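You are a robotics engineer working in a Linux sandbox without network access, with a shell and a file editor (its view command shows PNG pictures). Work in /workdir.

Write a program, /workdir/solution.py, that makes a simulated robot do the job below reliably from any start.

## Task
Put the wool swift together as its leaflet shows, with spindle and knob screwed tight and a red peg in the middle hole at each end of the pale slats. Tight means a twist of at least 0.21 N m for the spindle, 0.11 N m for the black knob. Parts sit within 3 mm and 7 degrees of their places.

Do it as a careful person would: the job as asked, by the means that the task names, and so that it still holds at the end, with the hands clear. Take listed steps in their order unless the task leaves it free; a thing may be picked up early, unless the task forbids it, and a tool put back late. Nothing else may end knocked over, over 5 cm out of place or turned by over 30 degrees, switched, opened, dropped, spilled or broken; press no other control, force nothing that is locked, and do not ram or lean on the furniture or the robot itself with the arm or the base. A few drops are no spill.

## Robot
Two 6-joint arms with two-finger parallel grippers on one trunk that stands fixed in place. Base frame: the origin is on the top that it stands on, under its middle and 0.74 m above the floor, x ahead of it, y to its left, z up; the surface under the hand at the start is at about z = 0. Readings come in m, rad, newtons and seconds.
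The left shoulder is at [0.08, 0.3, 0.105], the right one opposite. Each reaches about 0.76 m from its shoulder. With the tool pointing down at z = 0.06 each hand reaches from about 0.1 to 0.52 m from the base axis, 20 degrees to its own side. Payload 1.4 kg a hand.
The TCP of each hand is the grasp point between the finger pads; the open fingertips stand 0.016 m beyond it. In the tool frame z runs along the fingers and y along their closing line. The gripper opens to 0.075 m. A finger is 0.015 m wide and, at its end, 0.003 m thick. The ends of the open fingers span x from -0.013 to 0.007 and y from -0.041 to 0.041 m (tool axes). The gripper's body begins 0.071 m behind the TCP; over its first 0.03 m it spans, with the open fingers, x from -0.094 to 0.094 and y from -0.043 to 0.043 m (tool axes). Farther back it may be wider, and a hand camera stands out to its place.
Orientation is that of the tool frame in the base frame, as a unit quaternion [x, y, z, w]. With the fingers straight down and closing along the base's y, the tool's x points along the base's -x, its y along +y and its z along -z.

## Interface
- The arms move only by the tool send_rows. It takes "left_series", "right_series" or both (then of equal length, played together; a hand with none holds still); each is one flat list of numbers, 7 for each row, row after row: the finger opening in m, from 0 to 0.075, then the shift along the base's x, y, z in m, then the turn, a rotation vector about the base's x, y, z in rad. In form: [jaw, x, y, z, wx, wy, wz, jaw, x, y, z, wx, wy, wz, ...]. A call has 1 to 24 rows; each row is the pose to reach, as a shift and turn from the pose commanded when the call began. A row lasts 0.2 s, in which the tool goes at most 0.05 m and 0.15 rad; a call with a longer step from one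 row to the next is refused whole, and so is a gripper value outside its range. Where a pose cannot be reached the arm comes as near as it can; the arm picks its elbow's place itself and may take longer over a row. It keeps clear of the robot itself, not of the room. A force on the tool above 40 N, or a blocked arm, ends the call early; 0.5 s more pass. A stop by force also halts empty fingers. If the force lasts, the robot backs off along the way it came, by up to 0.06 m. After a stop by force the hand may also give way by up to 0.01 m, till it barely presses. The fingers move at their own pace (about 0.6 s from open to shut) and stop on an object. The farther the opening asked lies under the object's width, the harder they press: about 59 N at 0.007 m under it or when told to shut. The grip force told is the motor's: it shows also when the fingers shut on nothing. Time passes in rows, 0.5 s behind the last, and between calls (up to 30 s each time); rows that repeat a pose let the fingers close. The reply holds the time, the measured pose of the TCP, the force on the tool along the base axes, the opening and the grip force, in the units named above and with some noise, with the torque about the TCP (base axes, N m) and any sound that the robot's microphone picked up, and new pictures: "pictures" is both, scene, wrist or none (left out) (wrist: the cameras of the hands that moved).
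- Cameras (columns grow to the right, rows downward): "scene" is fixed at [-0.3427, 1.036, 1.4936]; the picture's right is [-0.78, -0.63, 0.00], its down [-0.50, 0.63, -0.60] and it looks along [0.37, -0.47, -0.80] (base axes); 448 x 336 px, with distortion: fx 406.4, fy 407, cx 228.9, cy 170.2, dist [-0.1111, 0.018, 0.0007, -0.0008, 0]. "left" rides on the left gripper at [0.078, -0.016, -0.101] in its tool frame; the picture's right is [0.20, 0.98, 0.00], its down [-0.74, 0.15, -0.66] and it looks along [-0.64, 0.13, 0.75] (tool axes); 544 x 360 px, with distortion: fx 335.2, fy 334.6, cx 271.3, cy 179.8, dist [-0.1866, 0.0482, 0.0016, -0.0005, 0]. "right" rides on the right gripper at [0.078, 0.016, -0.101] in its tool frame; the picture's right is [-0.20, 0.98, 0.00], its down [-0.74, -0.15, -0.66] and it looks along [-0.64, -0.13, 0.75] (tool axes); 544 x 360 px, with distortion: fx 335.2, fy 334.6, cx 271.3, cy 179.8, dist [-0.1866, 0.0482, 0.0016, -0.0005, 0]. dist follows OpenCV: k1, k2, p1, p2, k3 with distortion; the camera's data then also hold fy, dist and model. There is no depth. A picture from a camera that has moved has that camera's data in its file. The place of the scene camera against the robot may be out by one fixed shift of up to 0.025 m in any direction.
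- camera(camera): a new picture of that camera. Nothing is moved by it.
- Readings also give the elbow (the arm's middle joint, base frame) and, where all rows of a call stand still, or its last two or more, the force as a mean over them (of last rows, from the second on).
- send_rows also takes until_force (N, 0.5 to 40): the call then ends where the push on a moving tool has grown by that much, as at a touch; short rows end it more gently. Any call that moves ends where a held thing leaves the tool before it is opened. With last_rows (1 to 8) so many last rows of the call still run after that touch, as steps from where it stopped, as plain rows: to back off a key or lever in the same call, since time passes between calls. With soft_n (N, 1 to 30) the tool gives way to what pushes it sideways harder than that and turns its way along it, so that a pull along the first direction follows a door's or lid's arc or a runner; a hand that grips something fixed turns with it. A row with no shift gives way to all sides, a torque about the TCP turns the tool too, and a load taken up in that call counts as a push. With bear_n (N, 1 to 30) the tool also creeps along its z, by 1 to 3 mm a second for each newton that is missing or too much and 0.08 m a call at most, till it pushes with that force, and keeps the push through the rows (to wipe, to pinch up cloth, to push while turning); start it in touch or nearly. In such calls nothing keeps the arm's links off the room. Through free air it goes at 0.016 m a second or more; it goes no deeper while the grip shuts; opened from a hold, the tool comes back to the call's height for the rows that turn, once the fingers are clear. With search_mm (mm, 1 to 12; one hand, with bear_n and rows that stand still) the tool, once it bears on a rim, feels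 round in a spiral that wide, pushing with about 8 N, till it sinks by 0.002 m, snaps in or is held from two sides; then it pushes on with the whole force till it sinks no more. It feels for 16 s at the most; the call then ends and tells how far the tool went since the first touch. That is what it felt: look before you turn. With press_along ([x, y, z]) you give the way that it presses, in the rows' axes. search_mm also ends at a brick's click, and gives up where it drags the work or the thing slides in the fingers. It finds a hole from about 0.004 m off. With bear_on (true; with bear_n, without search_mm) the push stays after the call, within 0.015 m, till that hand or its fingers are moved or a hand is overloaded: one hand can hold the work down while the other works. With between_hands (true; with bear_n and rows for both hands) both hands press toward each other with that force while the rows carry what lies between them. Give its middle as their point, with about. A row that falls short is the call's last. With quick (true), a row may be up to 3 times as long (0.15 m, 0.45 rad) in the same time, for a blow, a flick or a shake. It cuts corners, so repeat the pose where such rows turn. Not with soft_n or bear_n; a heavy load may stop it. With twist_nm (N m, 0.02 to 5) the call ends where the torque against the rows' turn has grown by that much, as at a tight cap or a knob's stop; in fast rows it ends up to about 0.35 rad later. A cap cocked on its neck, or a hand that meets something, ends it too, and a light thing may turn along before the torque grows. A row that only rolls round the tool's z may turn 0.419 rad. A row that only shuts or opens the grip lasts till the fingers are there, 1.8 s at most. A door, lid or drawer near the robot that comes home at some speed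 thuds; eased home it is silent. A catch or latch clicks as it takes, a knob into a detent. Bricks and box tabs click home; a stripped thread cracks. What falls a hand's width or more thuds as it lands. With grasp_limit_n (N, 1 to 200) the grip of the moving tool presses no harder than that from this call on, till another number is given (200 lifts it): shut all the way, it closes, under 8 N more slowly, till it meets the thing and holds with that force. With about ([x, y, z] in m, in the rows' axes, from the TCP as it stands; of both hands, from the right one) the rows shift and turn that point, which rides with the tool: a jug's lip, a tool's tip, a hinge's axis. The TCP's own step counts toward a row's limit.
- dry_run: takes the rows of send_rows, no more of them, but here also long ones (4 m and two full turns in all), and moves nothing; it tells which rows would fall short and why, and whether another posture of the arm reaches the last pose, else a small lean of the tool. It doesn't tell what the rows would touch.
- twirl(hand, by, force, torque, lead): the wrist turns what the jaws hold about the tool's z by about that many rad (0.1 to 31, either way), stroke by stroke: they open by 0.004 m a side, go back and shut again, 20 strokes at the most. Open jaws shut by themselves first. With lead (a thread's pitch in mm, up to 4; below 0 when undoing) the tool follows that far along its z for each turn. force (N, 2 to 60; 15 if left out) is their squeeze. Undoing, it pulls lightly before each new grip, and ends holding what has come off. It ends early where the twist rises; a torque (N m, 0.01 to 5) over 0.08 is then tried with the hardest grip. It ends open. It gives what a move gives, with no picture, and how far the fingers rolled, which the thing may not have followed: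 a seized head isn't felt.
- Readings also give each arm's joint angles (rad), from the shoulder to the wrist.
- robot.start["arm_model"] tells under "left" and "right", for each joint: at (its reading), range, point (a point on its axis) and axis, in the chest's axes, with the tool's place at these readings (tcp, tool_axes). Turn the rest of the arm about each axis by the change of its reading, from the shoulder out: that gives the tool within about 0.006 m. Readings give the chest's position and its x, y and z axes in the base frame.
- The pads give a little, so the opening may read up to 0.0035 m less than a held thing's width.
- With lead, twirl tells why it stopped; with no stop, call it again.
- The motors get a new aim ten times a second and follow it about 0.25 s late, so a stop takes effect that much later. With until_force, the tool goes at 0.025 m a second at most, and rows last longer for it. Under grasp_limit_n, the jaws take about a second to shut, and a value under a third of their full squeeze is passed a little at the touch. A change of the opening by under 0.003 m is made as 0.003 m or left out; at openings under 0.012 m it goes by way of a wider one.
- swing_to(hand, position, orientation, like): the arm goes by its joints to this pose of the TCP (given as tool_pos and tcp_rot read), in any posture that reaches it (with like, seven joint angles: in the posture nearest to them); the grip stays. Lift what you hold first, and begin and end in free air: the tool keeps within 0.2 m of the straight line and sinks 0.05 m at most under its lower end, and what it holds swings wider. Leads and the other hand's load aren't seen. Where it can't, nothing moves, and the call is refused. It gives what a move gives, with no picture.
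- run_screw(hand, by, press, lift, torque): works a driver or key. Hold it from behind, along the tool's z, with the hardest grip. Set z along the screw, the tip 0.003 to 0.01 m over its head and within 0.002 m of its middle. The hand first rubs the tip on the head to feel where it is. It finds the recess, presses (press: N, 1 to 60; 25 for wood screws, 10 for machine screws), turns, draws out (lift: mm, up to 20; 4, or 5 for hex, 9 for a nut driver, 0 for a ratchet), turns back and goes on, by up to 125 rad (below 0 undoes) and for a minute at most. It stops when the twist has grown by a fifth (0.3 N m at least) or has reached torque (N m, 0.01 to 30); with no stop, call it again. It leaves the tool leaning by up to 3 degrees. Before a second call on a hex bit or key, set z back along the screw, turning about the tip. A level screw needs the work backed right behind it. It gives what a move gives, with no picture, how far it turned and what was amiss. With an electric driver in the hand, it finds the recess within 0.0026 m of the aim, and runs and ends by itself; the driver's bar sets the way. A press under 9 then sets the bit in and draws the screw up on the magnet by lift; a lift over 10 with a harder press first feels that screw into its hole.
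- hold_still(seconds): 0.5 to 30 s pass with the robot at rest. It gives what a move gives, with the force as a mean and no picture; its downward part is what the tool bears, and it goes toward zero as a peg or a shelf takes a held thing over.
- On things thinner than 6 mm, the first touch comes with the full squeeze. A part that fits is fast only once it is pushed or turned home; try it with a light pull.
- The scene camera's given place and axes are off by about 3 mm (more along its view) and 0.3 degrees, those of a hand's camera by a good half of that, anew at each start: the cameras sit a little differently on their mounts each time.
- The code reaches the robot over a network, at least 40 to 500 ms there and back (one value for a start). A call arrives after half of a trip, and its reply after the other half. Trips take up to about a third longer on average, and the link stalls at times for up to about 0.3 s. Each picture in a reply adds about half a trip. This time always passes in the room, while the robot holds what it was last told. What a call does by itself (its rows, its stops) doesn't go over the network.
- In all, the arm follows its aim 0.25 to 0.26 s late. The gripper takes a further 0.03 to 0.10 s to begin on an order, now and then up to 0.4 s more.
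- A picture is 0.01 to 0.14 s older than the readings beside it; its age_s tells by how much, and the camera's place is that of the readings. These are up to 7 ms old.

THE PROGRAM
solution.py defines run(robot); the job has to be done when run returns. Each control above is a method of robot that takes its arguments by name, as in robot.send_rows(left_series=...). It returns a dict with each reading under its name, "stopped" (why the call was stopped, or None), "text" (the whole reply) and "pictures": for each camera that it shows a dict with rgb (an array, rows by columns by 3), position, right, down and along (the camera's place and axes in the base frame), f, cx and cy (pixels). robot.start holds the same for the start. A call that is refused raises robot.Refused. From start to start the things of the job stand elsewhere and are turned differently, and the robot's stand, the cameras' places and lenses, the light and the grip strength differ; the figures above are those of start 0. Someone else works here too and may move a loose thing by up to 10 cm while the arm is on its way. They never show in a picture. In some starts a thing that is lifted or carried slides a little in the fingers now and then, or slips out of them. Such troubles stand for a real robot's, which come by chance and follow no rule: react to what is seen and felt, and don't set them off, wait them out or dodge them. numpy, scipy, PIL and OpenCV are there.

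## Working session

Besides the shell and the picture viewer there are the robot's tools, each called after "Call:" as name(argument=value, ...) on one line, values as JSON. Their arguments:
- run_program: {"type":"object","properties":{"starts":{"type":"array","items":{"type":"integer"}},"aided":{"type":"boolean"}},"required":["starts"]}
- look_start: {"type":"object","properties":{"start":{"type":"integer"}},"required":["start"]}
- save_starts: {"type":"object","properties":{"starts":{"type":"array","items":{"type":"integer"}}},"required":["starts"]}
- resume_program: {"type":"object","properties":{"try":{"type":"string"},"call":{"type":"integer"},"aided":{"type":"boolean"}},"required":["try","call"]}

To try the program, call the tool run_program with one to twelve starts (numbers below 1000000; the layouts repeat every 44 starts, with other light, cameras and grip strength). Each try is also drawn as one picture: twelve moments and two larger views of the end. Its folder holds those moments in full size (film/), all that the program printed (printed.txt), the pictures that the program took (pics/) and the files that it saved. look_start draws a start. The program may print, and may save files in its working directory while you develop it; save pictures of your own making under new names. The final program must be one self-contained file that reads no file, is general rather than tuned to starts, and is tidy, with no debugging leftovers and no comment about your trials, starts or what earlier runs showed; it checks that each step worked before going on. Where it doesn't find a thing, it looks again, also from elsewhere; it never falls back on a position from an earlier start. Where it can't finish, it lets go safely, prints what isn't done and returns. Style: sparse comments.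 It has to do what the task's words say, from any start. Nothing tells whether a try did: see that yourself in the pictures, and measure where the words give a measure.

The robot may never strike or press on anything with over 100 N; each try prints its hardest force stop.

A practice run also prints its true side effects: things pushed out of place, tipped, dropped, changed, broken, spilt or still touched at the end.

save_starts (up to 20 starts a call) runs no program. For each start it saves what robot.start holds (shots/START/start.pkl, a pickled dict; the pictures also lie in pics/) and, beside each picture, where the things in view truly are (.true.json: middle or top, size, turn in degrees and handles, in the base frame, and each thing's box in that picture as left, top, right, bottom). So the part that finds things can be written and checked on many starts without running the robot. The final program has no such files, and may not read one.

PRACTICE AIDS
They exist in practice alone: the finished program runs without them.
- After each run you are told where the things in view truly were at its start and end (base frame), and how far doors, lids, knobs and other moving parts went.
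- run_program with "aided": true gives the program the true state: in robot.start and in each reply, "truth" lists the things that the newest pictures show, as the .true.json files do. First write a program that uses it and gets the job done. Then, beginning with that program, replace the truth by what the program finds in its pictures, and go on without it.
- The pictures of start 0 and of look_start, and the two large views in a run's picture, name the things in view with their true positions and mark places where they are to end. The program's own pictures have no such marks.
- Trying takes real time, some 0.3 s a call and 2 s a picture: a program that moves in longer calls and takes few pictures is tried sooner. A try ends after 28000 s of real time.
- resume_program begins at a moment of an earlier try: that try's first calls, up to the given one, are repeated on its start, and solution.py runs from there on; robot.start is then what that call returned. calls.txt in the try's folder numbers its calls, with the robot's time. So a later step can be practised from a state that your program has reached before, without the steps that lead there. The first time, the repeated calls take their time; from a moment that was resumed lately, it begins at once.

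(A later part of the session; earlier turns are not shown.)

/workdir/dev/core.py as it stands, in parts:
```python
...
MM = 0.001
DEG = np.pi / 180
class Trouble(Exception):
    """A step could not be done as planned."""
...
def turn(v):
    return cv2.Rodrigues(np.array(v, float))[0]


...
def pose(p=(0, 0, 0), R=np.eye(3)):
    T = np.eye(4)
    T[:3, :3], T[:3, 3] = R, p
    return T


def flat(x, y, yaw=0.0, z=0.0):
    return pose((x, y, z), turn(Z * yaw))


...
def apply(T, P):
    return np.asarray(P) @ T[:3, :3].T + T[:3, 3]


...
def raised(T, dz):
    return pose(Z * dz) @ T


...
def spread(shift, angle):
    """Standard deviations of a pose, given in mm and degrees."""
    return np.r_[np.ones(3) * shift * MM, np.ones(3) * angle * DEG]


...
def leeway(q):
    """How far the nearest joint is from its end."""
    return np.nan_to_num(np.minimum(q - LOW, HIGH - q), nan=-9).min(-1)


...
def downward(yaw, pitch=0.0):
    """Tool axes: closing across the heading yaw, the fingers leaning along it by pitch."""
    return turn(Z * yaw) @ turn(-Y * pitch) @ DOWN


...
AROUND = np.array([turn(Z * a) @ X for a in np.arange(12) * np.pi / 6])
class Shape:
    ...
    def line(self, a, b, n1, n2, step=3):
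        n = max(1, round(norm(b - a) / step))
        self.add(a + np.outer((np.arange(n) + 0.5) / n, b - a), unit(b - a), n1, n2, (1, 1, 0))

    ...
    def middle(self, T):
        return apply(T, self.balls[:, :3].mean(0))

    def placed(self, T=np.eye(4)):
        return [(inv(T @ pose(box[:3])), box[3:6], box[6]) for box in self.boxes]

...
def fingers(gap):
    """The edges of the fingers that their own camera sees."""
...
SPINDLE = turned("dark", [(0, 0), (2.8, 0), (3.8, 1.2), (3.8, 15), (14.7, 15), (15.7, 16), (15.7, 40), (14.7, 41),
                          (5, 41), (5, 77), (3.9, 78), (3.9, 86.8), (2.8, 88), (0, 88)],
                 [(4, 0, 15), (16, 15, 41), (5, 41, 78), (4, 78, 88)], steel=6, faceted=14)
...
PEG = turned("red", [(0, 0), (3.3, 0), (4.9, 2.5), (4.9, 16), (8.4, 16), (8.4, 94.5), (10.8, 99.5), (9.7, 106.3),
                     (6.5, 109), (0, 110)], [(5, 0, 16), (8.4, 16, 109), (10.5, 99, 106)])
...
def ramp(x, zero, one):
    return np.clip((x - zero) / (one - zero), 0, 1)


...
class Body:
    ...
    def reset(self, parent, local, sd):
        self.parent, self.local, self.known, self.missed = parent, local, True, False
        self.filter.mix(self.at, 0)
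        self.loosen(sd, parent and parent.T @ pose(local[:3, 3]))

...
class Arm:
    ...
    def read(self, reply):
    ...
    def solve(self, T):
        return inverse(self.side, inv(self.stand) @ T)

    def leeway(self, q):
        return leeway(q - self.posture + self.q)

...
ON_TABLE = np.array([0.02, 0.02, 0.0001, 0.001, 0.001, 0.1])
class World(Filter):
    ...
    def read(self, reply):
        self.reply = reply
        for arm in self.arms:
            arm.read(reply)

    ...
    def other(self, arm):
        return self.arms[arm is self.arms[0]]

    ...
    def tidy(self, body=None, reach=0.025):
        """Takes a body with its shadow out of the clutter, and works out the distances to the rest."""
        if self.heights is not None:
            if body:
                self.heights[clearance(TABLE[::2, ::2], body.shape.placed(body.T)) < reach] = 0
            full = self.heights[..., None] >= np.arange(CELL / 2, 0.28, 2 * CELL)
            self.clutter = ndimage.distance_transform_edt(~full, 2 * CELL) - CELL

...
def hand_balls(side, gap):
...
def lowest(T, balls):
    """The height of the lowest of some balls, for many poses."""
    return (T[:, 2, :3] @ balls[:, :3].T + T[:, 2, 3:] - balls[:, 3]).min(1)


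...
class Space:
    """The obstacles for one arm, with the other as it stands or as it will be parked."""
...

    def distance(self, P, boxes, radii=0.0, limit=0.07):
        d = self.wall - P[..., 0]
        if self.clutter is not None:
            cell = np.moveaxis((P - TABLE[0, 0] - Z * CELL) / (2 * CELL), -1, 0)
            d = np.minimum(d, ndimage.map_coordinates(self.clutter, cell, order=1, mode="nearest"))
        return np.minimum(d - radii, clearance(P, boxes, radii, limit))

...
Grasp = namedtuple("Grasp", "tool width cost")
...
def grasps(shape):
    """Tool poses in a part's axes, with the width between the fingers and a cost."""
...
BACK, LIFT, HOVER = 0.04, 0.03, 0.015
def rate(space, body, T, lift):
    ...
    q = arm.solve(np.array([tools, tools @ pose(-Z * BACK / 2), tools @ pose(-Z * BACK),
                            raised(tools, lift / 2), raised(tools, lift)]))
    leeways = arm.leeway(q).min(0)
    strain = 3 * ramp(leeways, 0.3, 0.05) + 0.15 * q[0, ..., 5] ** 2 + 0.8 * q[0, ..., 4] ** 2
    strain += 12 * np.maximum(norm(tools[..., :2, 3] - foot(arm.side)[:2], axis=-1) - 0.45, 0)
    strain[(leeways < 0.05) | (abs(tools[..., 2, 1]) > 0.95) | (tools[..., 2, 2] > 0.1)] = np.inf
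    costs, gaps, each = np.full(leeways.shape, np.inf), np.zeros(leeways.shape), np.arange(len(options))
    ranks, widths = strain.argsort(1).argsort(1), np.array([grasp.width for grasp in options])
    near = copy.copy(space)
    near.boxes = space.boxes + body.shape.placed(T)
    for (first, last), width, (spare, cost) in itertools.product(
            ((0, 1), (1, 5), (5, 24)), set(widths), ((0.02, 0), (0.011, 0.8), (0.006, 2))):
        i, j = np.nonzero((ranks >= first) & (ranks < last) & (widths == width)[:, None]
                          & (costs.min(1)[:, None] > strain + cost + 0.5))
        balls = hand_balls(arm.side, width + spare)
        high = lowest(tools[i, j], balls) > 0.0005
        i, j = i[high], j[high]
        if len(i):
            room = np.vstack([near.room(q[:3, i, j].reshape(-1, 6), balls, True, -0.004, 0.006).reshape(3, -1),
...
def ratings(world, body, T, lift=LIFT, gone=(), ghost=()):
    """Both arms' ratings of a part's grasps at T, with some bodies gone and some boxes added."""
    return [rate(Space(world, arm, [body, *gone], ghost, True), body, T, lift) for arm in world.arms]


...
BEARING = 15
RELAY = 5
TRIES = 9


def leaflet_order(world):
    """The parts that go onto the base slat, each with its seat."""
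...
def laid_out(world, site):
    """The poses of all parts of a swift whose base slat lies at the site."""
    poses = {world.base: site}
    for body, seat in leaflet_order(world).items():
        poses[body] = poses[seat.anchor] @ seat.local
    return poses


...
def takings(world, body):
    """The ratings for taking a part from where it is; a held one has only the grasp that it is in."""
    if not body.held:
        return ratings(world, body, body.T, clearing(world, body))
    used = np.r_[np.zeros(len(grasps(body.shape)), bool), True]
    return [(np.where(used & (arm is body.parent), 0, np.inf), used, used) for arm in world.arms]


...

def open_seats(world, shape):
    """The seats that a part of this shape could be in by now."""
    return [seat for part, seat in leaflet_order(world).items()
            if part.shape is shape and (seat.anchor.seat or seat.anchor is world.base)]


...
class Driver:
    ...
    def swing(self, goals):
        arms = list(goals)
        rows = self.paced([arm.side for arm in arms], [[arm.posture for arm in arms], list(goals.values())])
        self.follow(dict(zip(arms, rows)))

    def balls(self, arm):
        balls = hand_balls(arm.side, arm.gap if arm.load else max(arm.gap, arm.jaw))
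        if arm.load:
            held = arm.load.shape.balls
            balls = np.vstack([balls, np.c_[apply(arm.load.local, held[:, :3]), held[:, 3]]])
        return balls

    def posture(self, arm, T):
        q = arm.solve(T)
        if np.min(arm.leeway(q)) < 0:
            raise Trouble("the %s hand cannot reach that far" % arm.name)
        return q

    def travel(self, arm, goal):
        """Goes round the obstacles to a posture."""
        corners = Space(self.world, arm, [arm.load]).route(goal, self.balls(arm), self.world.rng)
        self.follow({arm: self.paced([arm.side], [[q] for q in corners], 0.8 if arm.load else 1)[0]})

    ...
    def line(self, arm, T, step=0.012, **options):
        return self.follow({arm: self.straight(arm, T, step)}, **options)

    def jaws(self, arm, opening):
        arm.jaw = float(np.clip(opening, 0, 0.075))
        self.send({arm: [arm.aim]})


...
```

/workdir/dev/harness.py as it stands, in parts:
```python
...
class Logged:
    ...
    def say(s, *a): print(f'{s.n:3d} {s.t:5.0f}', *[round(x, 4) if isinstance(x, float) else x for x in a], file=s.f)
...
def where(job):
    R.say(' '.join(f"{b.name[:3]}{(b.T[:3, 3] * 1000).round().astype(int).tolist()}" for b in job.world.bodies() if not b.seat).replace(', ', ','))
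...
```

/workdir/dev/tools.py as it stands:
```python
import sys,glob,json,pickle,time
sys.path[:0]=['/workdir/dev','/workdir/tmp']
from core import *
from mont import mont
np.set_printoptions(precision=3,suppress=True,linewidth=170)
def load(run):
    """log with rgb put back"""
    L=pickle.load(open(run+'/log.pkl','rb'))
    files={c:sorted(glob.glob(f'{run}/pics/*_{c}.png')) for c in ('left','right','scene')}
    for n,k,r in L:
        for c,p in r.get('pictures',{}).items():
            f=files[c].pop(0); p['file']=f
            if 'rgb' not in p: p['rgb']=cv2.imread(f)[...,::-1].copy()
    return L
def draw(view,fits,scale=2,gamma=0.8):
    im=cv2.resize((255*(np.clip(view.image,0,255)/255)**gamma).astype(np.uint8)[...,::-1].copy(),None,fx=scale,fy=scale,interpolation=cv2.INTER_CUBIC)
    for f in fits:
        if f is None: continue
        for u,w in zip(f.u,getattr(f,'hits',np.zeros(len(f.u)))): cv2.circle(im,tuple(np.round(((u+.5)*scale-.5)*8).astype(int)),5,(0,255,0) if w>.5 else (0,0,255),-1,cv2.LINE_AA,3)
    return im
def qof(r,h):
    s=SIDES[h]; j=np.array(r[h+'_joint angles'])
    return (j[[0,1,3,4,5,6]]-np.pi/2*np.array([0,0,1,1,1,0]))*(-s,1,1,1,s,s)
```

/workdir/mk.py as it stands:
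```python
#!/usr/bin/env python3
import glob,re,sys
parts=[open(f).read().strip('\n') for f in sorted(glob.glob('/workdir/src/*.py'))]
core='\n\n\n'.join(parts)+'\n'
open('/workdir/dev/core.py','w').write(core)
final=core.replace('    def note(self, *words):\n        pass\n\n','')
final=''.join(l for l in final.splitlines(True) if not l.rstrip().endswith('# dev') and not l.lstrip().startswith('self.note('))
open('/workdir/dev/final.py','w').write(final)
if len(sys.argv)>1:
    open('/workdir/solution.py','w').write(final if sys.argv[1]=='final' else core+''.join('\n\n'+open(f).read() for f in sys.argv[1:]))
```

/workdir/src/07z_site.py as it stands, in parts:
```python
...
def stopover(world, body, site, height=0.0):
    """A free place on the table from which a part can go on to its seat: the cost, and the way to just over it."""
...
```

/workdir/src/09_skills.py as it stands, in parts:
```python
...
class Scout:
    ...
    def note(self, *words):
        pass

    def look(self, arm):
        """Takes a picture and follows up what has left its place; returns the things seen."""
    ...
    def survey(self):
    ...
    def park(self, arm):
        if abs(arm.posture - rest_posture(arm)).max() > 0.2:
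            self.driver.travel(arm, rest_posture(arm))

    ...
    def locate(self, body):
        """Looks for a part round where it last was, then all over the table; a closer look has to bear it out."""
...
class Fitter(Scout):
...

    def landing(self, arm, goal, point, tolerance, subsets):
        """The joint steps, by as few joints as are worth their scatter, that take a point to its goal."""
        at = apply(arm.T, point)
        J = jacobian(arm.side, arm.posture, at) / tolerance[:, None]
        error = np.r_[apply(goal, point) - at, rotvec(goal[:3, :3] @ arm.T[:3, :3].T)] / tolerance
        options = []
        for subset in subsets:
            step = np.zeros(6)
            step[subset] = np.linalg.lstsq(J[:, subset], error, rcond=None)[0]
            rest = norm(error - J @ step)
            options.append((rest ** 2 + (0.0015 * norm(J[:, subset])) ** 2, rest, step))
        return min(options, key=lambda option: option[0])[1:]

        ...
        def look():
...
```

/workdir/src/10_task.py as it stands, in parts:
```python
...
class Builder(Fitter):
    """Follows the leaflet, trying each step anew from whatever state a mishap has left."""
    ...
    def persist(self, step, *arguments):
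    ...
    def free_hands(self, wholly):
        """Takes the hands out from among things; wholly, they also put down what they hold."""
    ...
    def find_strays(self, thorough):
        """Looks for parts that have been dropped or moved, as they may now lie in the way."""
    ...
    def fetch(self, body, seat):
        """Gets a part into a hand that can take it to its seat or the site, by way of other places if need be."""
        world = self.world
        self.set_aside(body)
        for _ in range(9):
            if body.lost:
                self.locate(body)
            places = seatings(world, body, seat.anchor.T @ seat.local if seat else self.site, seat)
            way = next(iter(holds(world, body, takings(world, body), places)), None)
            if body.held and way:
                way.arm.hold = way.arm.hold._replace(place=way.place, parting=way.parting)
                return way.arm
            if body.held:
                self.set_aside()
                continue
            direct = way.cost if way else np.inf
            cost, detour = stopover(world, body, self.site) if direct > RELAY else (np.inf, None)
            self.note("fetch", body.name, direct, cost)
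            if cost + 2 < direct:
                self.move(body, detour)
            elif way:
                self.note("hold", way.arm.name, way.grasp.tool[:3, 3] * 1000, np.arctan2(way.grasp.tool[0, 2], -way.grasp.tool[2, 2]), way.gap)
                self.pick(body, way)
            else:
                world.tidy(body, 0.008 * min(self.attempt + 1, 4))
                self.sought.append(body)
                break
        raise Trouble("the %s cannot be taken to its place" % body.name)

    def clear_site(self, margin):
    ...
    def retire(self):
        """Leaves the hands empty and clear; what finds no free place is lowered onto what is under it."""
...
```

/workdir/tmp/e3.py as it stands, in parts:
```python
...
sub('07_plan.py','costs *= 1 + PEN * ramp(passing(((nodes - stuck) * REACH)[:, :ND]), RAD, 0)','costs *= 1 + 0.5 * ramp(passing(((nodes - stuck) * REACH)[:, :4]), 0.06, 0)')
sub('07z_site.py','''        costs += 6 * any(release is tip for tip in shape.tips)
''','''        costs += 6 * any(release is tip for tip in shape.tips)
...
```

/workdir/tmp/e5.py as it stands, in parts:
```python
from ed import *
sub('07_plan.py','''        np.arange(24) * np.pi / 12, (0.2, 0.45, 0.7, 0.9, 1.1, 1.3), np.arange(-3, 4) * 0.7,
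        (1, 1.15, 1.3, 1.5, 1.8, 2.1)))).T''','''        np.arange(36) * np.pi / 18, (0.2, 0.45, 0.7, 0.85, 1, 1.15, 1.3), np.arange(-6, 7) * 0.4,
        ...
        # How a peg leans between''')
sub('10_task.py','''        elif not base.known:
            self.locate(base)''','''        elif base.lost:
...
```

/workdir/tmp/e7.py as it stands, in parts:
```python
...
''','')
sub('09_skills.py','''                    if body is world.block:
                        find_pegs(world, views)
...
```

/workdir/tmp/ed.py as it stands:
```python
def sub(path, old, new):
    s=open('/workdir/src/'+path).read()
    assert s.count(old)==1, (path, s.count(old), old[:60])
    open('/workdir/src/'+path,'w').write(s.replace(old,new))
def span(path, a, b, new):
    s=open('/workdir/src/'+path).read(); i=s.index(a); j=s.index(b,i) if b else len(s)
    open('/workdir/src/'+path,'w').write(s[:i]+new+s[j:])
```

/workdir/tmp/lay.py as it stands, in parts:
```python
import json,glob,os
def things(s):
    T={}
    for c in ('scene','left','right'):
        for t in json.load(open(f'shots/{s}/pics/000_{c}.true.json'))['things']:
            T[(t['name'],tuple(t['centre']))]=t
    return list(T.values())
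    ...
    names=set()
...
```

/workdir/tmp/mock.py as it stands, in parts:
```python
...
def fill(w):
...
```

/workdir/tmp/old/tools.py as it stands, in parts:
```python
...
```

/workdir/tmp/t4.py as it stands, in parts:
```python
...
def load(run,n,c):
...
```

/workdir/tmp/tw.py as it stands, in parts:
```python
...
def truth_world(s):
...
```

```bash
cd /workdir/tmp; cat > q12.py <<'E'
from tw import *
import core, mock
kind=sys.argv[1]; rng=np.random.default_rng(5)
SITES={13:(0.223,0.041,-61),0:(0.238,0.036,81),8:(0.258,0.105,-45),14:(0.282,-0.047,-157),21:(0.204,-0.006,-111),34:(0.229,0.046,-67)}
shape=SPINDLE if kind=='s' else PEG
g0=list(grasps(shape))
def at(x,z,pitch,depth,width,cost,roll=0):
    R=turn(X*roll*DEG)@downward(0,pitch); return Grasp(pose((x*MM,0,z*MM),R)@pose(-Z*depth*MM),width*MM,cost)
def sk(z,pitch,depth,width,skew):
    # skew about the vertical of a lying part (its x)
    return at(0,z,pitch,depth,width,20,skew)
if kind=='s': extra=[sk(z,p,8,w_,s) for z in (62,) for p in (1.57,1.2,1.95) for s,w_ in ((-45,24),(45,24))]
else: extra=[sk(z,p,10,w_,s) for z in (30,75) for p in (1.57,) for s,w_ in ((-40,34),(40,34))]+[at(0,z,1.57,10,17,20) for z in (15,)]
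res=[]; bad=[]
for lay,st in SITES.items():
    w=truth_world(lay); mock.fill(w); site=flat(st[0],st[1],st[2]*DEG); poses=laid_out(w,site); order=leaflet_order(w)
    b=w.spindle if kind=='s' else w.pegs[0]
    w.base.reset(None,site,spread(1,1))
    for p,seat in order.items():
        if p is b: break
        p.reset(seat.anchor,seat.local,spread(1,1)); p.seat=seat
    start=b.T[:3,3]
    for k in range(40):
        sp=Space(w,w.arms[0],[b],parked=True)
        def room(T): return sp.distance(apply(T,shape.balls[:,:3]),sp.boxes,shape.balls[:,3]).min()
        while True:
            t=rng.uniform(); p=start[:2]*(1-t)+site[:2,3]*t+rng.normal(0,0.04,2); yaw=rng.uniform(0,2*np.pi)
            T=flat(*p,yaw)@shape.rests[0]
            if room(T)>0.001: break
        d=rng.uniform(0,0.25); way=turn(Z*yaw)@Y*rng.choice([-1,1]); hit=False
        for _ in range(int(d/0.002)):
            T2=pose(way*0.002)@T
            if room(T2)<0.0005: hit=True; break
            T=T2
        b.reset(None,T,spread(1,1))
        G=grasps(shape); G[:]=g0; c0=min(r[0].min() for r in takings(w,b))
        c1=c0
        if np.isinf(c0):
            G[:]=extra; c1=min(r[0].min() for r in takings(w,b)); G[:]=g0
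            bad.append((lay,T)); print(lay,(shape.middle(T)[:2]*1000).round(),round(np.arctan2(T[1,2],T[0,2])/DEG),'hit'*hit,round(c1,1),end=' | ')
        res.append((hit,np.isinf(c0),np.isinf(c1)))
print(); print(kind,len(res),np.mean(res,0)); pickle.dump(bad,open(f'tmp/bad_{kind}.pkl','wb'))
E
(timeout 400 python3 q12.py s > o1.txt 2>&1 &); timeout 400 python3 q12.py p > o2.txt 2>&1; sleep 15; cut -c1-2600 o1.txt; cut -c1-2600 o2.txt
```

```text
13 [ 237. -162.] 5 hit inf | 13 [ 118. -213.] 136 hit inf | 13 [248. -69.] -50 hit inf | 13 [259. -88.] -28 hit inf | 13 [ 104. -192.] -56 hit inf | 0 [260. -41.] 92 hit inf | 0 [325. -54.] 77 hit inf | 0 [253. -75.] 94 hit inf | 0 [255. -63.] -111 hit inf | 8 [298. -69.] -110 hit inf | 8 [288. -87.] -108 hit inf | 8 [288.  27.] -31 hit inf | 8 [304.  10.] -28 hit inf | 8 [212.   7.] 64 hit inf | 14 [362. -48.] 31 hit inf | 21 [ 238. -307.] 23 hit inf | 21 [ 142. -345.] -26  inf | 21 [ 220. -137.] -73 hit inf | 34 [   5. -117.] -75  inf | 
s 240 [0.713 0.079 0.079]
13 [ 209. -129.] -24  3.4 | 13 [306. -87.] -131 hit 5.5 | 13 [287. -99.] 1 hit 1.4 | 13 [249. -66.] -63 hit inf | 13 [ 284. -147.] 7 hit inf | 13 [249. -67.] 117 hit 0.5 | 13 [352. -73.] 68 hit inf | 13 [278.  39.] -150 hit inf | 13 [  43. -104.] 99  0.6 | 13 [ 277. -148.] 4 hit inf | 13 [220. -21.] 126 hit inf | 13 [299. -33.] -65 hit inf | 13 [ 246. -167.] -159 hit inf | 13 [306. -44.] -69 hit inf | 13 [288.  39.] -162 hit inf | 13 [ 234. -110.] -92 hit 3.4 | 0 [309. -31.] 97  inf | 0 [292.  63.] -173 hit inf | 0 [304. 132.] 61 hit inf | 0 [ 709. -127.] 71  inf | 0 [309. -19.] 40 hit inf | 0 [311. -67.] -73 hit inf | 0 [288. -81.] 150 hit inf | 0 [ 76. -30.] 101 hit inf | 0 [277.  85.] -103 hit inf | 0 [307. -67.] -59  inf | 0 [ 626. -198.] 47  inf | 0 [ 435. -124.]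 -5 hit inf | 0 [322. -67.] -57 hit inf | 0 [262. -83.] -94  inf | 0 [361.  61.] 136 hit inf | 0 [328. -66.] 84 hit inf | 0 [323. -57.] 104 hit inf | 0 [279. -34.] 60 hit inf | 0 [319. -53.] 53 hit inf | 0 [ 450. -134.] 78 hit 0.2 | 0 [293.  70.] 157 hit inf | 0 [306. -31.] 68  inf | 0 [327. -60.] 82 hit inf | 0 [470.  15.] 8 hit inf | 0 [ 400. -120.] -1 hit inf | 0 [ 299. -284.] 173 hit inf | 0 [301. 142.] -173 hit inf | 0 [ 319. -117.] 174 hit inf | 0 [324. -72.] -60 hit inf | 8 [288. -61.] -16 hit inf | 8 [301. -70.] 53 hit inf | 8 [234.  18.] 103 hit inf | 8 [190.  -3.] -139 hit inf | 8 [297. -79.] -123 hit inf | 8 [291. -20.] 92 hit inf | 8 [204.   9.] -133 hit inf | 8 [266. -85.] -144 hit inf | 8 [293.  -6.] 98 hit inf | 8 [284.  19.] 3 hit inf | 8 [320. -37.] 65 hit inf | 8 [290. -89.] -119 hit inf | 8 [284.  13.] 155 hit inf | 8 [ 350. -184.] -28  inf | 8 [247. -39.] -117  inf | 8 [287. -23.] 18  inf | 8 [303. -11.] -58  inf | 8 [255.  21.] 165 hit inf | 8 [287. -67.] -137 hit inf | 8 [521.  59.] -44 hit 5.3 | 8 [252. -89.] -148  3.9 | 8 [326.  -2.] -44 hit inf | 8 [  88. -165.] 121 hit inf | 8 [ 326. -277.] -33 hit 0.1 | 14 [ 360. -181.] -161 hit inf | 14 [437. -71.] -30 hit inf | 14 [ 236. -106.] 46 hit inf | 14 [ 549. -256.] 146 hit inf | 14 [ 358. -177.] 66 hit 0.1 | 14 [ 408. -240.] -17  0.5 | 14 [ 334. -193.] -143 hit inf | 14 [ 367. -264.] -10 hit 0.5 | 14 [ 378. -265.] -148 hit inf | 14 [ 290. -141.] 109 hit 0.6 | 14 [ 146. -180.] 55 hit inf | 14 [ 124. -231.] 119  inf | 14 [ 409. -246.] -174 hit inf | 14 [343. -94.] 137 hit inf | 14 [ 479. -241.] -18 hit inf | 14 [ 366. -262.] -174 hit inf | 14 [ 412. -111.] 6 hit inf | 21 [214. -71.] 80 hit inf | 21 [306. -15.] -22 hit inf | 21 [141. -92.] 72 hit 0.5 | 21 [286.  29.] 129 hit inf | 21 [116. -69.] -46 hit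 inf | 21 [265.  52.]
p 240 [0.7   0.575 0.487]
```

```bash
cd /workdir; python3 - <<'E'
import glob,re,collections
out=[]; n=0
for d in sorted(glob.glob('runs/0[2-3]*')):
    r=int(d[5:8])
    if r<23: continue
    try: L=open(d+'/dbg.txt').read().split('\n'); dev=True
    except FileNotFoundError:
        try: L=open(d+'/printed.txt').read().split('\n'); dev=False
        except FileNotFoundError: continue
    n+=1; done=0; ev=[]; grips=0
    for l in L:
        if ' DONE ' in l and 'survey' not in l or l.startswith('Done'): done+=1
        if ' grip ' in l: grips+=1
        if ('TROUBLE' in l or l.startswith('Trying')) and ('left the tool' in l or 'slipped' in l): ev.append(f'{done}/{grips}')
    if ev: out.append(f"{r}s{d.split('start')[1]}:{','.join(ev)}(->{done})")
print(n,len(out),' '.join(out))
E
```

```text
105 16 23s1:5/6,5/9(->5) 23s21:0/2,0/3(->1) 25s13:3/4(->12) 25s3:0/1(->11) 25s43:1/2(->1) 27s7:1/2(->12) 30s19:4/5(->12) 30s60:2/3(->2) 31s33:0/1(->12) 35s130:1/0(->12) 35s2517:0/0,5/0(->12) 36s65:4/8(->12) 37s88:2/3(->5) 37s96:0/1(->7) 38s101:2/0(->2) 38s154:0/0,0/0(->12)
```

```bash
cd /workdir/tmp; grep -n "^AROUND" ../src/*.py; sed -n '/^class Shape/,/def placed/p' ../src/03_shapes.py | head -60; sed -n '/^def clearance/,/^def /p' ../src/03_shapes.py ../src/01_math.py | head -24; grep -n "^def raised" -A3 ../src/01_math.py; grep -n "^def pose" -A6 ../src/01_math.py; sed -n '/^class Arm/,/^class World/p' ../src/05_world.py | head -60
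```

```text
../src/03_shapes.py:3:AROUND = np.array([turn(Z * a) @ X for a in np.arange(12) * np.pi / 6])
class Shape:
    """Edges to look for, and a bulk of rounded boxes: middle, half size, corner radius."""

    def __init__(self, colour, boxes):
        self.colour, self.boxes = colour, np.array(boxes, float).reshape(-1, 7) * MM
        # An edge sample: point, tangent, both face normals, sharp, in the part's colour, faceted.
        self.edges, self.flanks = np.zeros((0, 15)), np.zeros((0, 6))
        # The poses that it can rest in, that it tips over from into a better one, and that it takes on the block.
        self.rests, self.tips, self.perches = [np.eye(4)], [], []
        self.solids, balls = np.zeros((len(self.boxes), 14, 4)), [np.zeros((0, 4))]
        for planes, (middle, half, (r,)) in zip(self.solids, (np.split(b, [3, 6]) for b in self.boxes)):
            planes[:, :3] = np.vstack([AROUND, Z, -Z])
            reach = np.r_[abs(AROUND) @ (half - r) + 0.966 * r, half[2], half[2]]
            planes[:, 3] = -reach - planes[:, :3] @ middle
            size = half.min()
            if r > size:
                grid = np.vstack([AROUND * (r - size), (0, 0, 0)])
            else:
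                grid = np.array(list(itertools.product(*(
                    np.linspace(size - h, h - size, min(1 + int(1.5 * (h - size) / size + 0.9), 15))
                    for h in half))))
            balls.append(np.c_[grid + middle, np.full(len(grid), size)])
        self.balls = np.vstack(balls)

    def add(self, *columns):
        n = len(columns[0])
        rows = np.hstack([np.broadcast_to(c, (n, 3)) for c in columns])
        self.edges = np.vstack([self.edges, rows * np.r_[MM, MM, MM, np.ones(12)]])

    def line(self, a, b, n1, n2, step=3):
        n = max(1, round(norm(b - a) / step))
        self.add(a + np.outer((np.arange(n) + 0.5) / n, b - a), unit(b - a), n1, n2, (1, 1, 0))

    def ring(self, x, y, z, r, n1, n2, flags=(1, 1, 0)):
        a = np.linspace(0, 2 * np.pi, max(16, int(3 * r)), endpoint=False)
        out = np.c_[np.cos(a), np.sin(a), 0 * a]
        self.add(out * r + (x, y, z), np.cross(Z, out), out * n1[0] + Z * n1[1],
                 out * n2[0] + Z * n2[1], flags)

    def hole(self, x, y, z, r, up=1):
        self.ring(x, y, z, r, (0, up), (0, up))

    def prism(self, section, half_width, step=3):
        """The edges of an outline in x and z, counterclockwise, drawn out along y."""
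        corners = np.array([(x, 0, z) for x, z in section], float)
        sides = np.roll(corners, -1, 0) - corners
        normals = unit(np.cross(Y, sides))
        for i, (a, side) in enumerate(zip(corners, sides)):
            for y in (-Y, Y):
                self.line(a + y * half_width, a + side + y * half_width, normals[i], y, step)
            if side @ normals[i - 1] < 0:
                self.line(a - Y * half_width, a + Y * half_width, normals[i - 1], normals[i], step)
        return self

    def rolled(self, degrees):
        """The pose, rolled about x, in which it just touches the table."""
        R = turn(X * degrees * DEG)
        points = self.edges[:, :3] @ R.T
        return pose((0, -points[:, 1].mean(), -points[:, 2].min()), R)

def clearance(points, boxes, radii=0.0, limit=9.0):
    """The distance from balls to the nearest box, up to a limit; a box is its inverse pose, half size and radius."""
    P = np.ascontiguousarray(points.reshape(-1, 3).T, np.float32)
    radii = np.broadcast_to(radii, points.shape[:-1]).astype(np.float32).ravel()
    nearest, low, high = np.full(len(radii), limit, np.float32), P - radii - limit, P + radii + limit
    for Ti, half, r in boxes:
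        middle, size = -Ti[:3, 3] @ Ti[:3, :3], half @ abs(Ti[:3, :3])
        least, most = np.float32([middle - size, middle + size])[..., None]
        i = np.flatnonzero(((low < most) & (high > least)).all(0))
        if len(i):
            x, y, z = abs(Ti[:3, :3] @ P[:, i] + Ti[:3, 3:]) - (half - (r, r, 0))[:, None]
            d = np.sqrt(np.maximum(x, 0) ** 2 + np.maximum(y, 0) ** 2) + np.minimum(np.maximum(x, y), 0) - r
            d = np.sqrt(np.maximum(d, 0) ** 2 + np.maximum(z, 0) ** 2) + np.minimum(np.maximum(d, z), 0)
            nearest[i] = np.minimum(nearest[i], d - radii[i])
    return nearest.reshape(points.shape[:-1])


def slat(colour, length, notch_up, bore, holes=()):
77:def raised(T, dz):
78-    return pose(Z * dz) @ T
79-
80-
44:def pose(p=(0, 0, 0), R=np.eye(3)):
45-    T = np.eye(4)
46-    T[:3, :3], T[:3, 3] = R, p
47-    return T
48-
49-
50-def flat(x, y, yaw=0.0, z=0.0):
class Arm:
    """An arm whose true posture differs from its readings by errors that the cameras reveal."""

    # The errors: the foot's pose, then for each joint an offset, a scale, give under the
    # hand's weight, backlash, and a wobble that is new after each move.
    WOBBLE = np.array([3.0, 1.4, 0.8, 1.6, 2.2, 5.0]) * MM
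    SPREAD = np.r_[1.5, 1.5, 2, 9, 9, 9, 7, 7, 7, 40, 40, 40, np.full(6, 5), 0, 1.5, 1.5, 10, 15, 10,
                   1.5, 0.5, 1.5, 1.5, 2.5, 3, WOBBLE / MM] * MM
    TYPICAL = {2: 0.002, 4: -0.013, 7: 0.007, 21: 0.006, 22: 0.01, 24: -0.003}

    def __init__(self, filter, name, start):
        self.name, self.side = name, SIDES[name]
        self.q = self.home = self.angles(start)
        # At the start the fingertips are nearly where they are read, whatever the angles' errors.
        tip, tied = forward(self.side, self.q)[:3, 3], np.eye(len(self.SPREAD))
        tied[:3, 3:6] = np.cross(tip - foot(self.side), np.eye(3)).T
        tied[:3, 6:12] = -jacobian(self.side, self.q, tip)[:3]
        self.errors, self.play = tied[:, list(self.TYPICAL)] @ list(self.TYPICAL.values()), np.zeros(6)
        self.prior = tied * self.SPREAD ** 2 @ tied.T
        filter.enter(self, self.prior)
        self.camera, self.table_tone = Body(filter, name + " camera"), None
        self.load, self.hold = None, None

    def angles(self, reply):
        q = np.array(reply[self.name + "_joint angles"])[[0, 1, 3, 4, 5, 6]]
        q = (q - np.pi / 2 * np.array([0, 0, 1, 1, 1, 0])) * (-self.side, 1, 1, 1, self.side, self.side)
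        tip = forward(self.side, q)[:3, 3]
        J = jacobian(self.side, q, tip)[:3]
        return q + J.T @ np.linalg.solve(J @ J.T + 0.01 * np.eye(3), reply[self.name + "_tool_pos"] - tip)

    def read(self, reply):
        q = self.angles(reply)
        self.play = np.clip(self.play + (q - self.q) / 0.004, -1, 1)
        kept, rows = np.exp(-abs(q - self.q) / 0.05), slice(self.at.stop - 6, self.at.stop)
        self.errors[-6:] *= kept
        self.filter.mix(rows, np.eye(len(self.filter.P))[rows] * kept[:, None],
                        np.diag(self.WOBBLE ** 2 * (1 - kept ** 2)))
        self.q, self.gap, self.torque = q, reply[self.name + "_finger_gap"], reply[self.name + "_wrist_torque"]
        self.force = reply[self.name + "_wrist_force"]  # dev
        self.shift(0)

    def terms(self, q):
        weight = -12 * jacobian(self.side, q, apply(forward(self.side, q), (-0.04, 0, -0.13)))[2]
        return np.array([np.ones(6), q - self.home, weight, self.play, np.ones(6)])

    def bend(self, q):
        return (self.terms(q) * self.errors[6:].reshape(-1, 6)).sum(0)

    def shift(self, step):
        self.errors = self.errors + step
        self.stand = pose(foot(self.side)) @ twist(self.errors[:6]) @ pose(-foot(self.side))
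        self.posture = self.q + self.bend(self.q)
        self.T, self.sensitivity = self.stand @ forward(self.side, self.posture), None

    def solve(self, T):
        return inverse(self.side, inv(self.stand) @ T)

    def leeway(self, q):
        return leeway(q - self.posture + self.q)
```

```bash
cd /workdir/tmp; cat > e.py <<'E'
from ed import *
sub('07z_site.py','''def open_seats(world, shape):''','''def pushes(space, body, way):
    """The cost and the tool poses (above, behind, beyond) of the best push of a part along a way with shut fingers."""
    arm, balls, middle = space.arm, hand_balls(space.arm.side, SHUT), body.shape.middle(body.T)
    aims = apply(body.T, body.shape.balls[np.linspace(0, len(body.shape.balls) - 1, 5).astype(int), :3])
    options = list(itertools.product(aims, (0.018, 0.026, 0.036), np.arange(18) * np.pi / 9, (-0.3, 0.1, 0.5, 0.9)))
    tools = np.array([pose(aim - way * back, downward(yaw, pitch)) for aim, back, yaw, pitch in options])
    tools = tools @ pose(-Z * 0.012)
    tools[:, 2, 3] += 0.004 - lowest(tools, balls)
    shifts = [Z * BACK, Z * BACK / 2, 0 * Z] + [way * (RAKE + 0.01) * share for share in (0.33, 0.67, 1)]
    paths = np.array([pose(shift) @ tools for shift in shifts])
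    q = arm.solve(paths)
    costs = np.array([80 * norm(np.cross(aim - middle, way)[2]) + 50 * back + abs(pitch)
                      for aim, back, _, pitch in options])
    costs[arm.leeway(q).min(0) < 0.08] = np.inf
    for i, postures in enumerate(q):
        ok = np.isfinite(costs)
        if ok.any():
            room = (space.adding(body, body.T) if i < 3 else space).room(postures[ok], balls, True, -0.01, 0.01)
            costs[ok] += np.where(room < 0.002, np.inf, ramp(room, 0.008, 0.002))
    return costs.min(), arm, paths[[0, 2, -1], costs.argmin()]


def raking(world, body):
    """The best push that brings a part out to where it can be gripped, if there is one."""
    spaces, options = [Space(world, arm, [body], parked=True) for arm in world.arms], []
    P, radii = apply(body.T, body.shape.balls[:, :3]), body.shape.balls[:, 3]
    for way in AROUND:
        room = spaces[0].distance(P + way * np.linspace(0, RAKE, 7)[:, None, None], spaces[0].boxes, radii).min(1)
        if room.min() > min(room[0], 0) - 0.003:
            onward = min(costs.min() for costs, _, _ in ratings(world, body, pose(way * RAKE) @ body.T))
            options += [(cost + min(onward, 12) - 50 * room[-1], arm, tools)
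                        for cost, arm, tools in (pushes(space, body, way) for space in spaces)]
    return min((option for option in options if np.isfinite(option[0])), key=lambda option: option[0], default=None)


def open_seats(world, shape):''')
sub('07z_site.py','RELAY = 5\n','RELAY = 5\nRAKE, SHUT = 0.06, 0.004\n')
sub('07_plan.py','''    def distance(self, P, boxes''','''    def adding(self, body, T):
        fuller = copy.copy(self)
        fuller.boxes = self.boxes + body.shape.placed(T)
        return fuller

    def distance(self, P, boxes''')
sub('07_plan.py','''    near = copy.copy(space)
    near.boxes = space.boxes + body.shape.placed(T)
''','''    near = space.adding(body, T)
''')
E
python3 e.py; cd ..; ./mk.py; cd tmp; cat > q13.py <<'E'
from tw import *
import core, mock
kind=sys.argv[1]
SITES={13:(0.223,0.041,-61),0:(0.238,0.036,81),8:(0.258,0.105,-45),14:(0.282,-0.047,-157),21:(0.204,-0.006,-111),34:(0.229,0.046,-67)}
bad=pickle.load(open(f'tmp/bad_{kind}.pkl','rb'))
if kind=='s': bad=[(13,flat(0.031,-0.152,-163*DEG+np.pi)@flat(0,0,np.pi/2)@flat(-0.016,0)@SPINDLE.rests[0])]+bad
else: bad=bad[::6]
for lay,T in bad:
    st=SITES[lay]
    w=truth_world(lay); mock.fill(w); site=flat(st[0],st[1],st[2]*DEG); order=leaflet_order(w)
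    b=w.spindle if kind=='s' else w.pegs[0]
    w.base.reset(None,site,spread(1,1))
    for p,seat in order.items():
        if p is b: break
        p.reset(seat.anchor,seat.local,spread(1,1)); p.seat=seat
    b.reset(None,T,spread(1,1)); t=time.time(); r=raking(w,b)
    print(lay,(b.shape.middle(T)[:2]*1000).round(),r and (round(float(r[0]),1),r[1].name[0],(r[2][1][:2,3]*1000).round().tolist(),((r[2][2]-r[2][1])[:2,3]*1000).round().tolist()),f'{time.time()-t:.0f}s')
E
(timeout 400 python3 q13.py s > o1.txt 2>&1 &); timeout 400 python3 q13.py p > o2.txt 2>&1; sleep 5; cat o1.txt o2.txt
```

```text
13 [ 209. -129.] (1.5, 'l', [254.0, -121.0], [-61.0, -35.0]) 2s
13 [352. -73.] (7.0, 'r', [311.0, -114.0], [61.0, 35.0]) 1s
13 [ 246. -167.] (4.0, 'r', [207.0, -195.0], [35.0, 61.0]) 1s
0 [304. 132.] (14.0, 'l', [284.0, 136.0], [61.0, 35.0]) 1s
0 [277.  85.] None 1s
0 [361.  61.] None 1s
0 [293.  70.] None 1s
0 [301. 142.] (5.1, 'l', [347.0, 172.0], [61.0, -35.0]) 1s
8 [190.  -3.] (15.6, 'l', [151.0, -11.0], [61.0, -35.0]) 1s
8 [284.  19.] None 0s
8 [287. -23.] (5.7, 'l', [224.0, -23.0], [-35.0, -61.0]) 1s
8 [326.  -2.] (17.0, 'l', [373.0, 0.0], [-61.0, -35.0]) 1s
14 [ 549. -256.] (2.5, 'r', [514.0, -221.0], [35.0, -61.0]) 1s
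14 [ 290. -141.] (5.7, 'r', [326.0, -190.0], [-35.0, -61.0]) 1s
14 [ 366. -262.] (1.8, 'r', [327.0, -287.0], [35.0, 61.0]) 1s
21 [116. -69.] None 0s
21 [268.  15.] None 0s
21 [239. -81.] None 0s
21 [ 293. -189.] (5.1, 'r', [244.0, -180.0], [61.0, -35.0]) 1s
34 [393. -85.] (7.4, 'r', [304.0, -99.0], [35.0, 61.0]) 1s
34 [310. -74.] (14.2, 'l', [298.0, -106.0], [61.0, 35.0]) 1s
34 [373. -20.] (18.0, 'l', [413.0, -14.0], [-61.0, 35.0]) 1s
34 [310. -42.] (5.8, 'r', [308.0, -135.0], [0.0, 70.0]) 1s
```

```bash
cd /workdir/tmp; sleep 5; cat o1.txt; sed -n '100,125p' ../runs/038_start101/calls.txt | tr '\n' ';' | cut -c1-900; cat ../dev/x5.py | head -30
```

```text
13 [  33. -159.] (1.4, 'r', [52.0, -138.0], [-61.0, -35.0]) 2s
13 [ 237. -162.] (2.4, 'r', [189.0, -175.0], [61.0, 35.0]) 2s
13 [ 118. -213.] (2.2, 'r', [154.0, -253.0], [-35.0, 61.0]) 2s
13 [248. -69.] (2.8, 'l', [297.0, -120.0], [-61.0, 35.0]) 1s
13 [259. -88.] (1.9, 'r', [317.0, -111.0], [-70.0, 0.0]) 1s
13 [ 104. -192.] (1.2, 'r', [65.0, -149.0], [61.0, -35.0]) 2s
0 [260. -41.] None 1s
0 [325. -54.] None 1s
0 [253. -75.] (3.6, 'l', [241.0, -116.0], [61.0, 35.0]) 1s
0 [255. -63.] (1.7, 'l', [265.0, -14.0], [0.0, -70.0]) 2s
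8 [298. -69.] (1.7, 'r', [317.0, -24.0], [-35.0, -61.0]) 2s
8 [288. -87.] (1.5, 'r', [307.0, -41.0], [-35.0, -61.0]) 2s
8 [288.  27.] None 1s
8 [304.  10.] (4.5, 'l', [383.0, -11.0], [-70.0, 0.0]) 1s
8 [212.   7.] None 0s
14 [362. -48.] None 1s
21 [ 238. -307.] (0.4, 'r', [229.0, -352.0], [0.0, 70.0]) 2s
21 [ 142. -345.] (4.2, 'r', [184.0, -341.0], [0.0, -70.0]) 1s
21 [ 220. -137.] (1.6, 'r', [210.0, -89.0], [0.0, -70.0]) 1s
34 [   5. -117.] (-0.1, 'r', [37.0, -108.0], [-61.0, -35.0]) 3s
100 275.6 s send_rows;101 281.1 s send_rows;102 282.2 s send_rows;103 282.4 s camera;104 284.4 s send_rows;105 284.6 s camera;106 286.2 s send_rows;107 287.5 s send_rows;108 288.8 s send_rows;109 289.9 s send_rows;110 291.6 s send_rows;111 291.8 s camera;112 295.5 s send_rows;113 296.7 s hold_still;114 297.8 s send_rows;115 303.4 s send_rows;116 305.7 s send_rows;117 310.2 s send_rows;118 310.4 s camera;119 312.4 s send_rows;120 312.6 s camera;121 315.2 s send_rows;122 315.4 s camera;123 320.6 s send_rows;124 326.3 s send_rows;125 329.2 s send_rows;
def main(robot):
    t = robot.start['time_s']
    job = restore('/workdir/runs/031_start30/ck_41.pkl' if t < 200 else '/workdir/runs/031_start113/ck_331.pkl'); w = job.world
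    job.sought = []
    w.read(robot.start)
    for a in w.arms: job.driver.relax(a)
    for index in range(7):
        if not list(leaflet_order(w))[index].seat:
            job.persist(job.stack, index)
            if t < 200: break
            if index == 4: break
    job.retire()
```

```bash
cd /workdir/tmp; cat > e.py <<'E'
from ed import *
span('07z_site.py','def raking(world','def open_seats','''def raking(world, body):
    """The best push, if any, that brings a part out to where it can be gripped and keeps it off the table's edge."""
    spaces, options = [Space(world, arm, [body], parked=True) for arm in world.arms], []
    P, radii = apply(body.T, body.shape.balls[:, :3]), body.shape.balls[:, 3]
    for way in AROUND[P[:, 0].mean() + 2 * RAKE * AROUND[:, 0] > 0.1]:
        room = spaces[0].distance(P + way * np.linspace(0, RAKE, 7)[:, None, None], spaces[0].boxes, radii).min(1)
        if room.min() > min(room[0], 0) - 0.003:
            onward = min(costs.min() for costs, _, _ in ratings(world, body, pose(way * RAKE) @ body.T))
            options += [(cost + min(onward, 12) - 50 * room[-1], arm, tools)
                        for cost, arm, tools in (push(space, body, way) for space in spaces) if np.isfinite(cost)]
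    return min(options, key=lambda option: option[0], default=None)


''')
sub('07z_site.py','def pushes(space, body, way):','def push(space, body, way):')
sub('07z_site.py','The cost and the tool poses (above, behind, beyond) of the best push of a part along a way with shut fingers.','The best push of a part along a way with shut fingers: its cost, arm and poses (above, behind, beyond).')
sub('09_skills.py','''    def landing(self''','''    def rake(self, body, arm, tools):
        """Pushes a part along the table with shut fingers."""
        driver, planned = self.driver, body.shape.middle(body.T)
        self.park(self.world.other(arm))
        driver.jaws(arm, SHUT)
        driver.travel(arm, driver.posture(arm, tools[0]))
        for height in (0.01, 0):
            self.look(arm)
            shift = (body.shape.middle(body.T) - planned) * (1, 1, 0)
            if body.missed or norm(shift) > 0.012:
                raise Trouble("the %s is not where it was" % body.name)
            driver.line(arm, pose(shift + Z * height) @ tools[1])
        self.note("rake", body.name, arm.name, shift * 1000, (arm.T - tools[1])[:3, 3] * 1000, (tools[2] - tools[1])[:3, 3] * 1000)
        body.local, body.handled = pose((tools[2] - tools[1])[:3, 3]) @ body.local, True
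        driver.line(arm, pose(shift) @ tools[2], 0.004, touching=True, until_force=22)
        driver.line(arm, raised(arm.T, BACK))

    def landing(self''')
sub('10_task.py','''                world.tidy(body, 0.008 * min(self.attempt + 1, 4))
                self.sought.append(body)
                break
        raise Trouble("the %s cannot be taken to its place" % body.name)
''','''                self.make_room(body)
                break
        raise Trouble("the %s cannot be taken to its place" % body.name)

    def make_room(self, body):
        """Rakes out a part that is hemmed in; round one that was never moved, the clutter may be just its shadow."""
        self.sought.append(body)
        way = body.parent is None and (body.handled or self.attempt > 2) and raking(self.world, body)
        if way:
            self.rake(body, *way[1:])
        else:
            self.world.tidy(body, 0.008 * min(self.attempt + 1, 4))
''')
E
python3 e.py; cd ..; cat > dev/x6.py <<'E'
def fresh(robot):
    start = dict(robot.hold_still(seconds=0.5))
    start['pictures'] = {n: robot.camera(camera=n)['pictures'][n] for n in ('left', 'right')}
    robot.start = start
    return Builder(robot)
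def main(robot):
    job = fresh(robot); w = job.world
    job.driver.swing({a: np.array([0, 0, 0, -0.15, 0, 0]) for a in w.arms})
    job.driver.swing({a: a.solve(pose((0.4, 0.294 * a.side, 0.15), downward(0))) for a in w.arms})
    job = fresh(robot); w = job.world
    site = flat(0.223, 0.041, -61 * DEG); seat = leaflet_order(w)[w.cross]
    global find_all
    _fa = find_all
    def find_all(world, views):
        w.base.reset(None, site, ON_TABLE / 4); w.cross.reset(w.base, seat.local, seat.play); w.cross.seat = seat
        w.spindle.reset(None, flat(0.031, -0.157, 17 * DEG) @ flat(0, 0, np.pi / 2) @ flat(-0.016, 0) @ SPINDLE.rests[0], ON_TABLE / 4)
        _fa(world, views)
    job.survey(); job.site = w.base.T; w.spindle.handled = True
    job.locate(w.spindle)
    R.say('takings', [r[0].min() for r in takings(w, w.spindle)], stopover(w, w.spindle, job.site)[0])
    for b in (w.spindle, w.knob, w.discs[0]):
        b.handled = True
        try: job.make_room(b)
        except Trouble as e: R.say('TROUBLE', e)
        job.free_hands(False); job.find_strays(False); where(job)
    job.persist(job.fetch, w.spindle, leaflet_order(w)[w.spindle])
    job.retire()
E
./mk.py dev/harness.py dev/x6.py; cd tmp; timeout 100 python3 q13.py s | head -7; tail -3 ../runs/038_start101/calls.txt
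```

```text
13 [  33. -159.] (2.0, 'r', [6.0, -150.0], [70.0, 0.0]) 1s
13 [ 237. -162.] (2.4, 'r', [189.0, -175.0], [61.0, 35.0]) 2s
13 [ 118. -213.] None 1s
13 [248. -69.] (2.8, 'l', [297.0, -120.0], [-61.0, 35.0]) 1s
13 [259. -88.] (1.9, 'r', [317.0, -111.0], [-70.0, 0.0]) 1s
13 [ 104. -192.] (1.2, 'r', [65.0, -149.0], [61.0, -35.0]) 1s
0 [260. -41.] None 1s
271 876.0 s hold_still
272 881.6 s send_rows
273 884.1 s send_rows
```

```bash
cd /workdir; sed -i 's/2 \* RAKE \* AROUND\[:, 0\] > 0.1\]/2 * RAKE * AROUND[:, 0] > 0.05]/' src/07z_site.py; ./mk.py dev/harness.py dev/x6.py
```

```text
(no output)
```

Call:
resume_program(try="038_start101", call=273)

```text
start 101: the program ran to its end; ended at 1218 s after 117 calls; force stops 0; side effects: none; picture: runs/039_start101/film.png
truly, at the start (base frame, m): threaded base slat middle [0.301, 0.05, 0.009], turned -16.0 degrees; dark cross slat middle [0.259, 0.241, 0.009], turned 160.0 degrees; pale swift slat middle [0.378, 0.423, 0.009], turned -178.0 degrees; pale swift slat middle [0.408, 0.537, 0.009], turned 177.0 degrees; red peg middle [0.319, -0.176, 0.065], turned 109.0 degrees; red peg middle [0.373, -0.157, 0.065], turned 109.0 degrees; red peg middle [0.339, -0.232, 0.065], turned 109.0 degrees; red peg middle [0.393, -0.213, 0.065], turned 109.0 degrees; bearing disc middle [0.499, -0.162, 0.005], turned -92.0 degrees; bearing disc middle [0.386, -0.057, 0.005], turned 70.0 degrees; spindle middle [0.223, -0.207, 0.016], turned 178.0 degrees; black knob middle [0.217, -0.335, 0.014], turned -67.0 degrees; peg block middle [0.328, -0.204, 0.013], turned -71.0 degrees; orange cotton reel middle [0.378, -0.42, 0.023], turned 90.0 degrees; yellow cotton reel middle [0.288, -0.425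, 0.023], turned 90.0 degrees; green cotton reel middle [0.368, -0.495, 0.023], turned 90.0 degrees
truly, at the end (base frame, m): threaded base slat middle [0.223, 0.041, 0.009], turned -61.0 degrees; dark cross slat middle [0.223, 0.042, 0.009], turned -152.0 degrees; pale swift slat middle [0.378, 0.423, 0.009], turned -178.0 degrees; pale swift slat middle [0.408, 0.537, 0.009], turned 177.0 degrees; red peg middle [0.319, -0.176, 0.065], turned 109.0 degrees; red peg middle [0.373, -0.157, 0.065], turned 109.0 degrees; red peg middle [0.339, -0.232, 0.065], turned 109.0 degrees; red peg middle [0.393, -0.213, 0.065], turned 109.0 degrees; bearing disc middle [0.499, -0.162, 0.005], turned -92.0 degrees; bearing disc middle [0.374, 0.002, 0.005], turned 88.0 degrees; spindle middle [0.387, 0.189, 0.016], turned 61.0 degrees; black knob middle [0.178, -0.376, 0.014], turned -89.0 degrees; blue cotton reel middle [0.283, -0.575, 0.023], turned 90.0 degrees; red cotton reel middle [0.278, -0.5, 0.023], turned 90.0 degrees; yellow cotton reel middle [0.288, -0.425, 0.023], turned 90.0 degrees; purple cotton reel middle [0.373, -0.57, 0.023], turned 90.0 degrees
```

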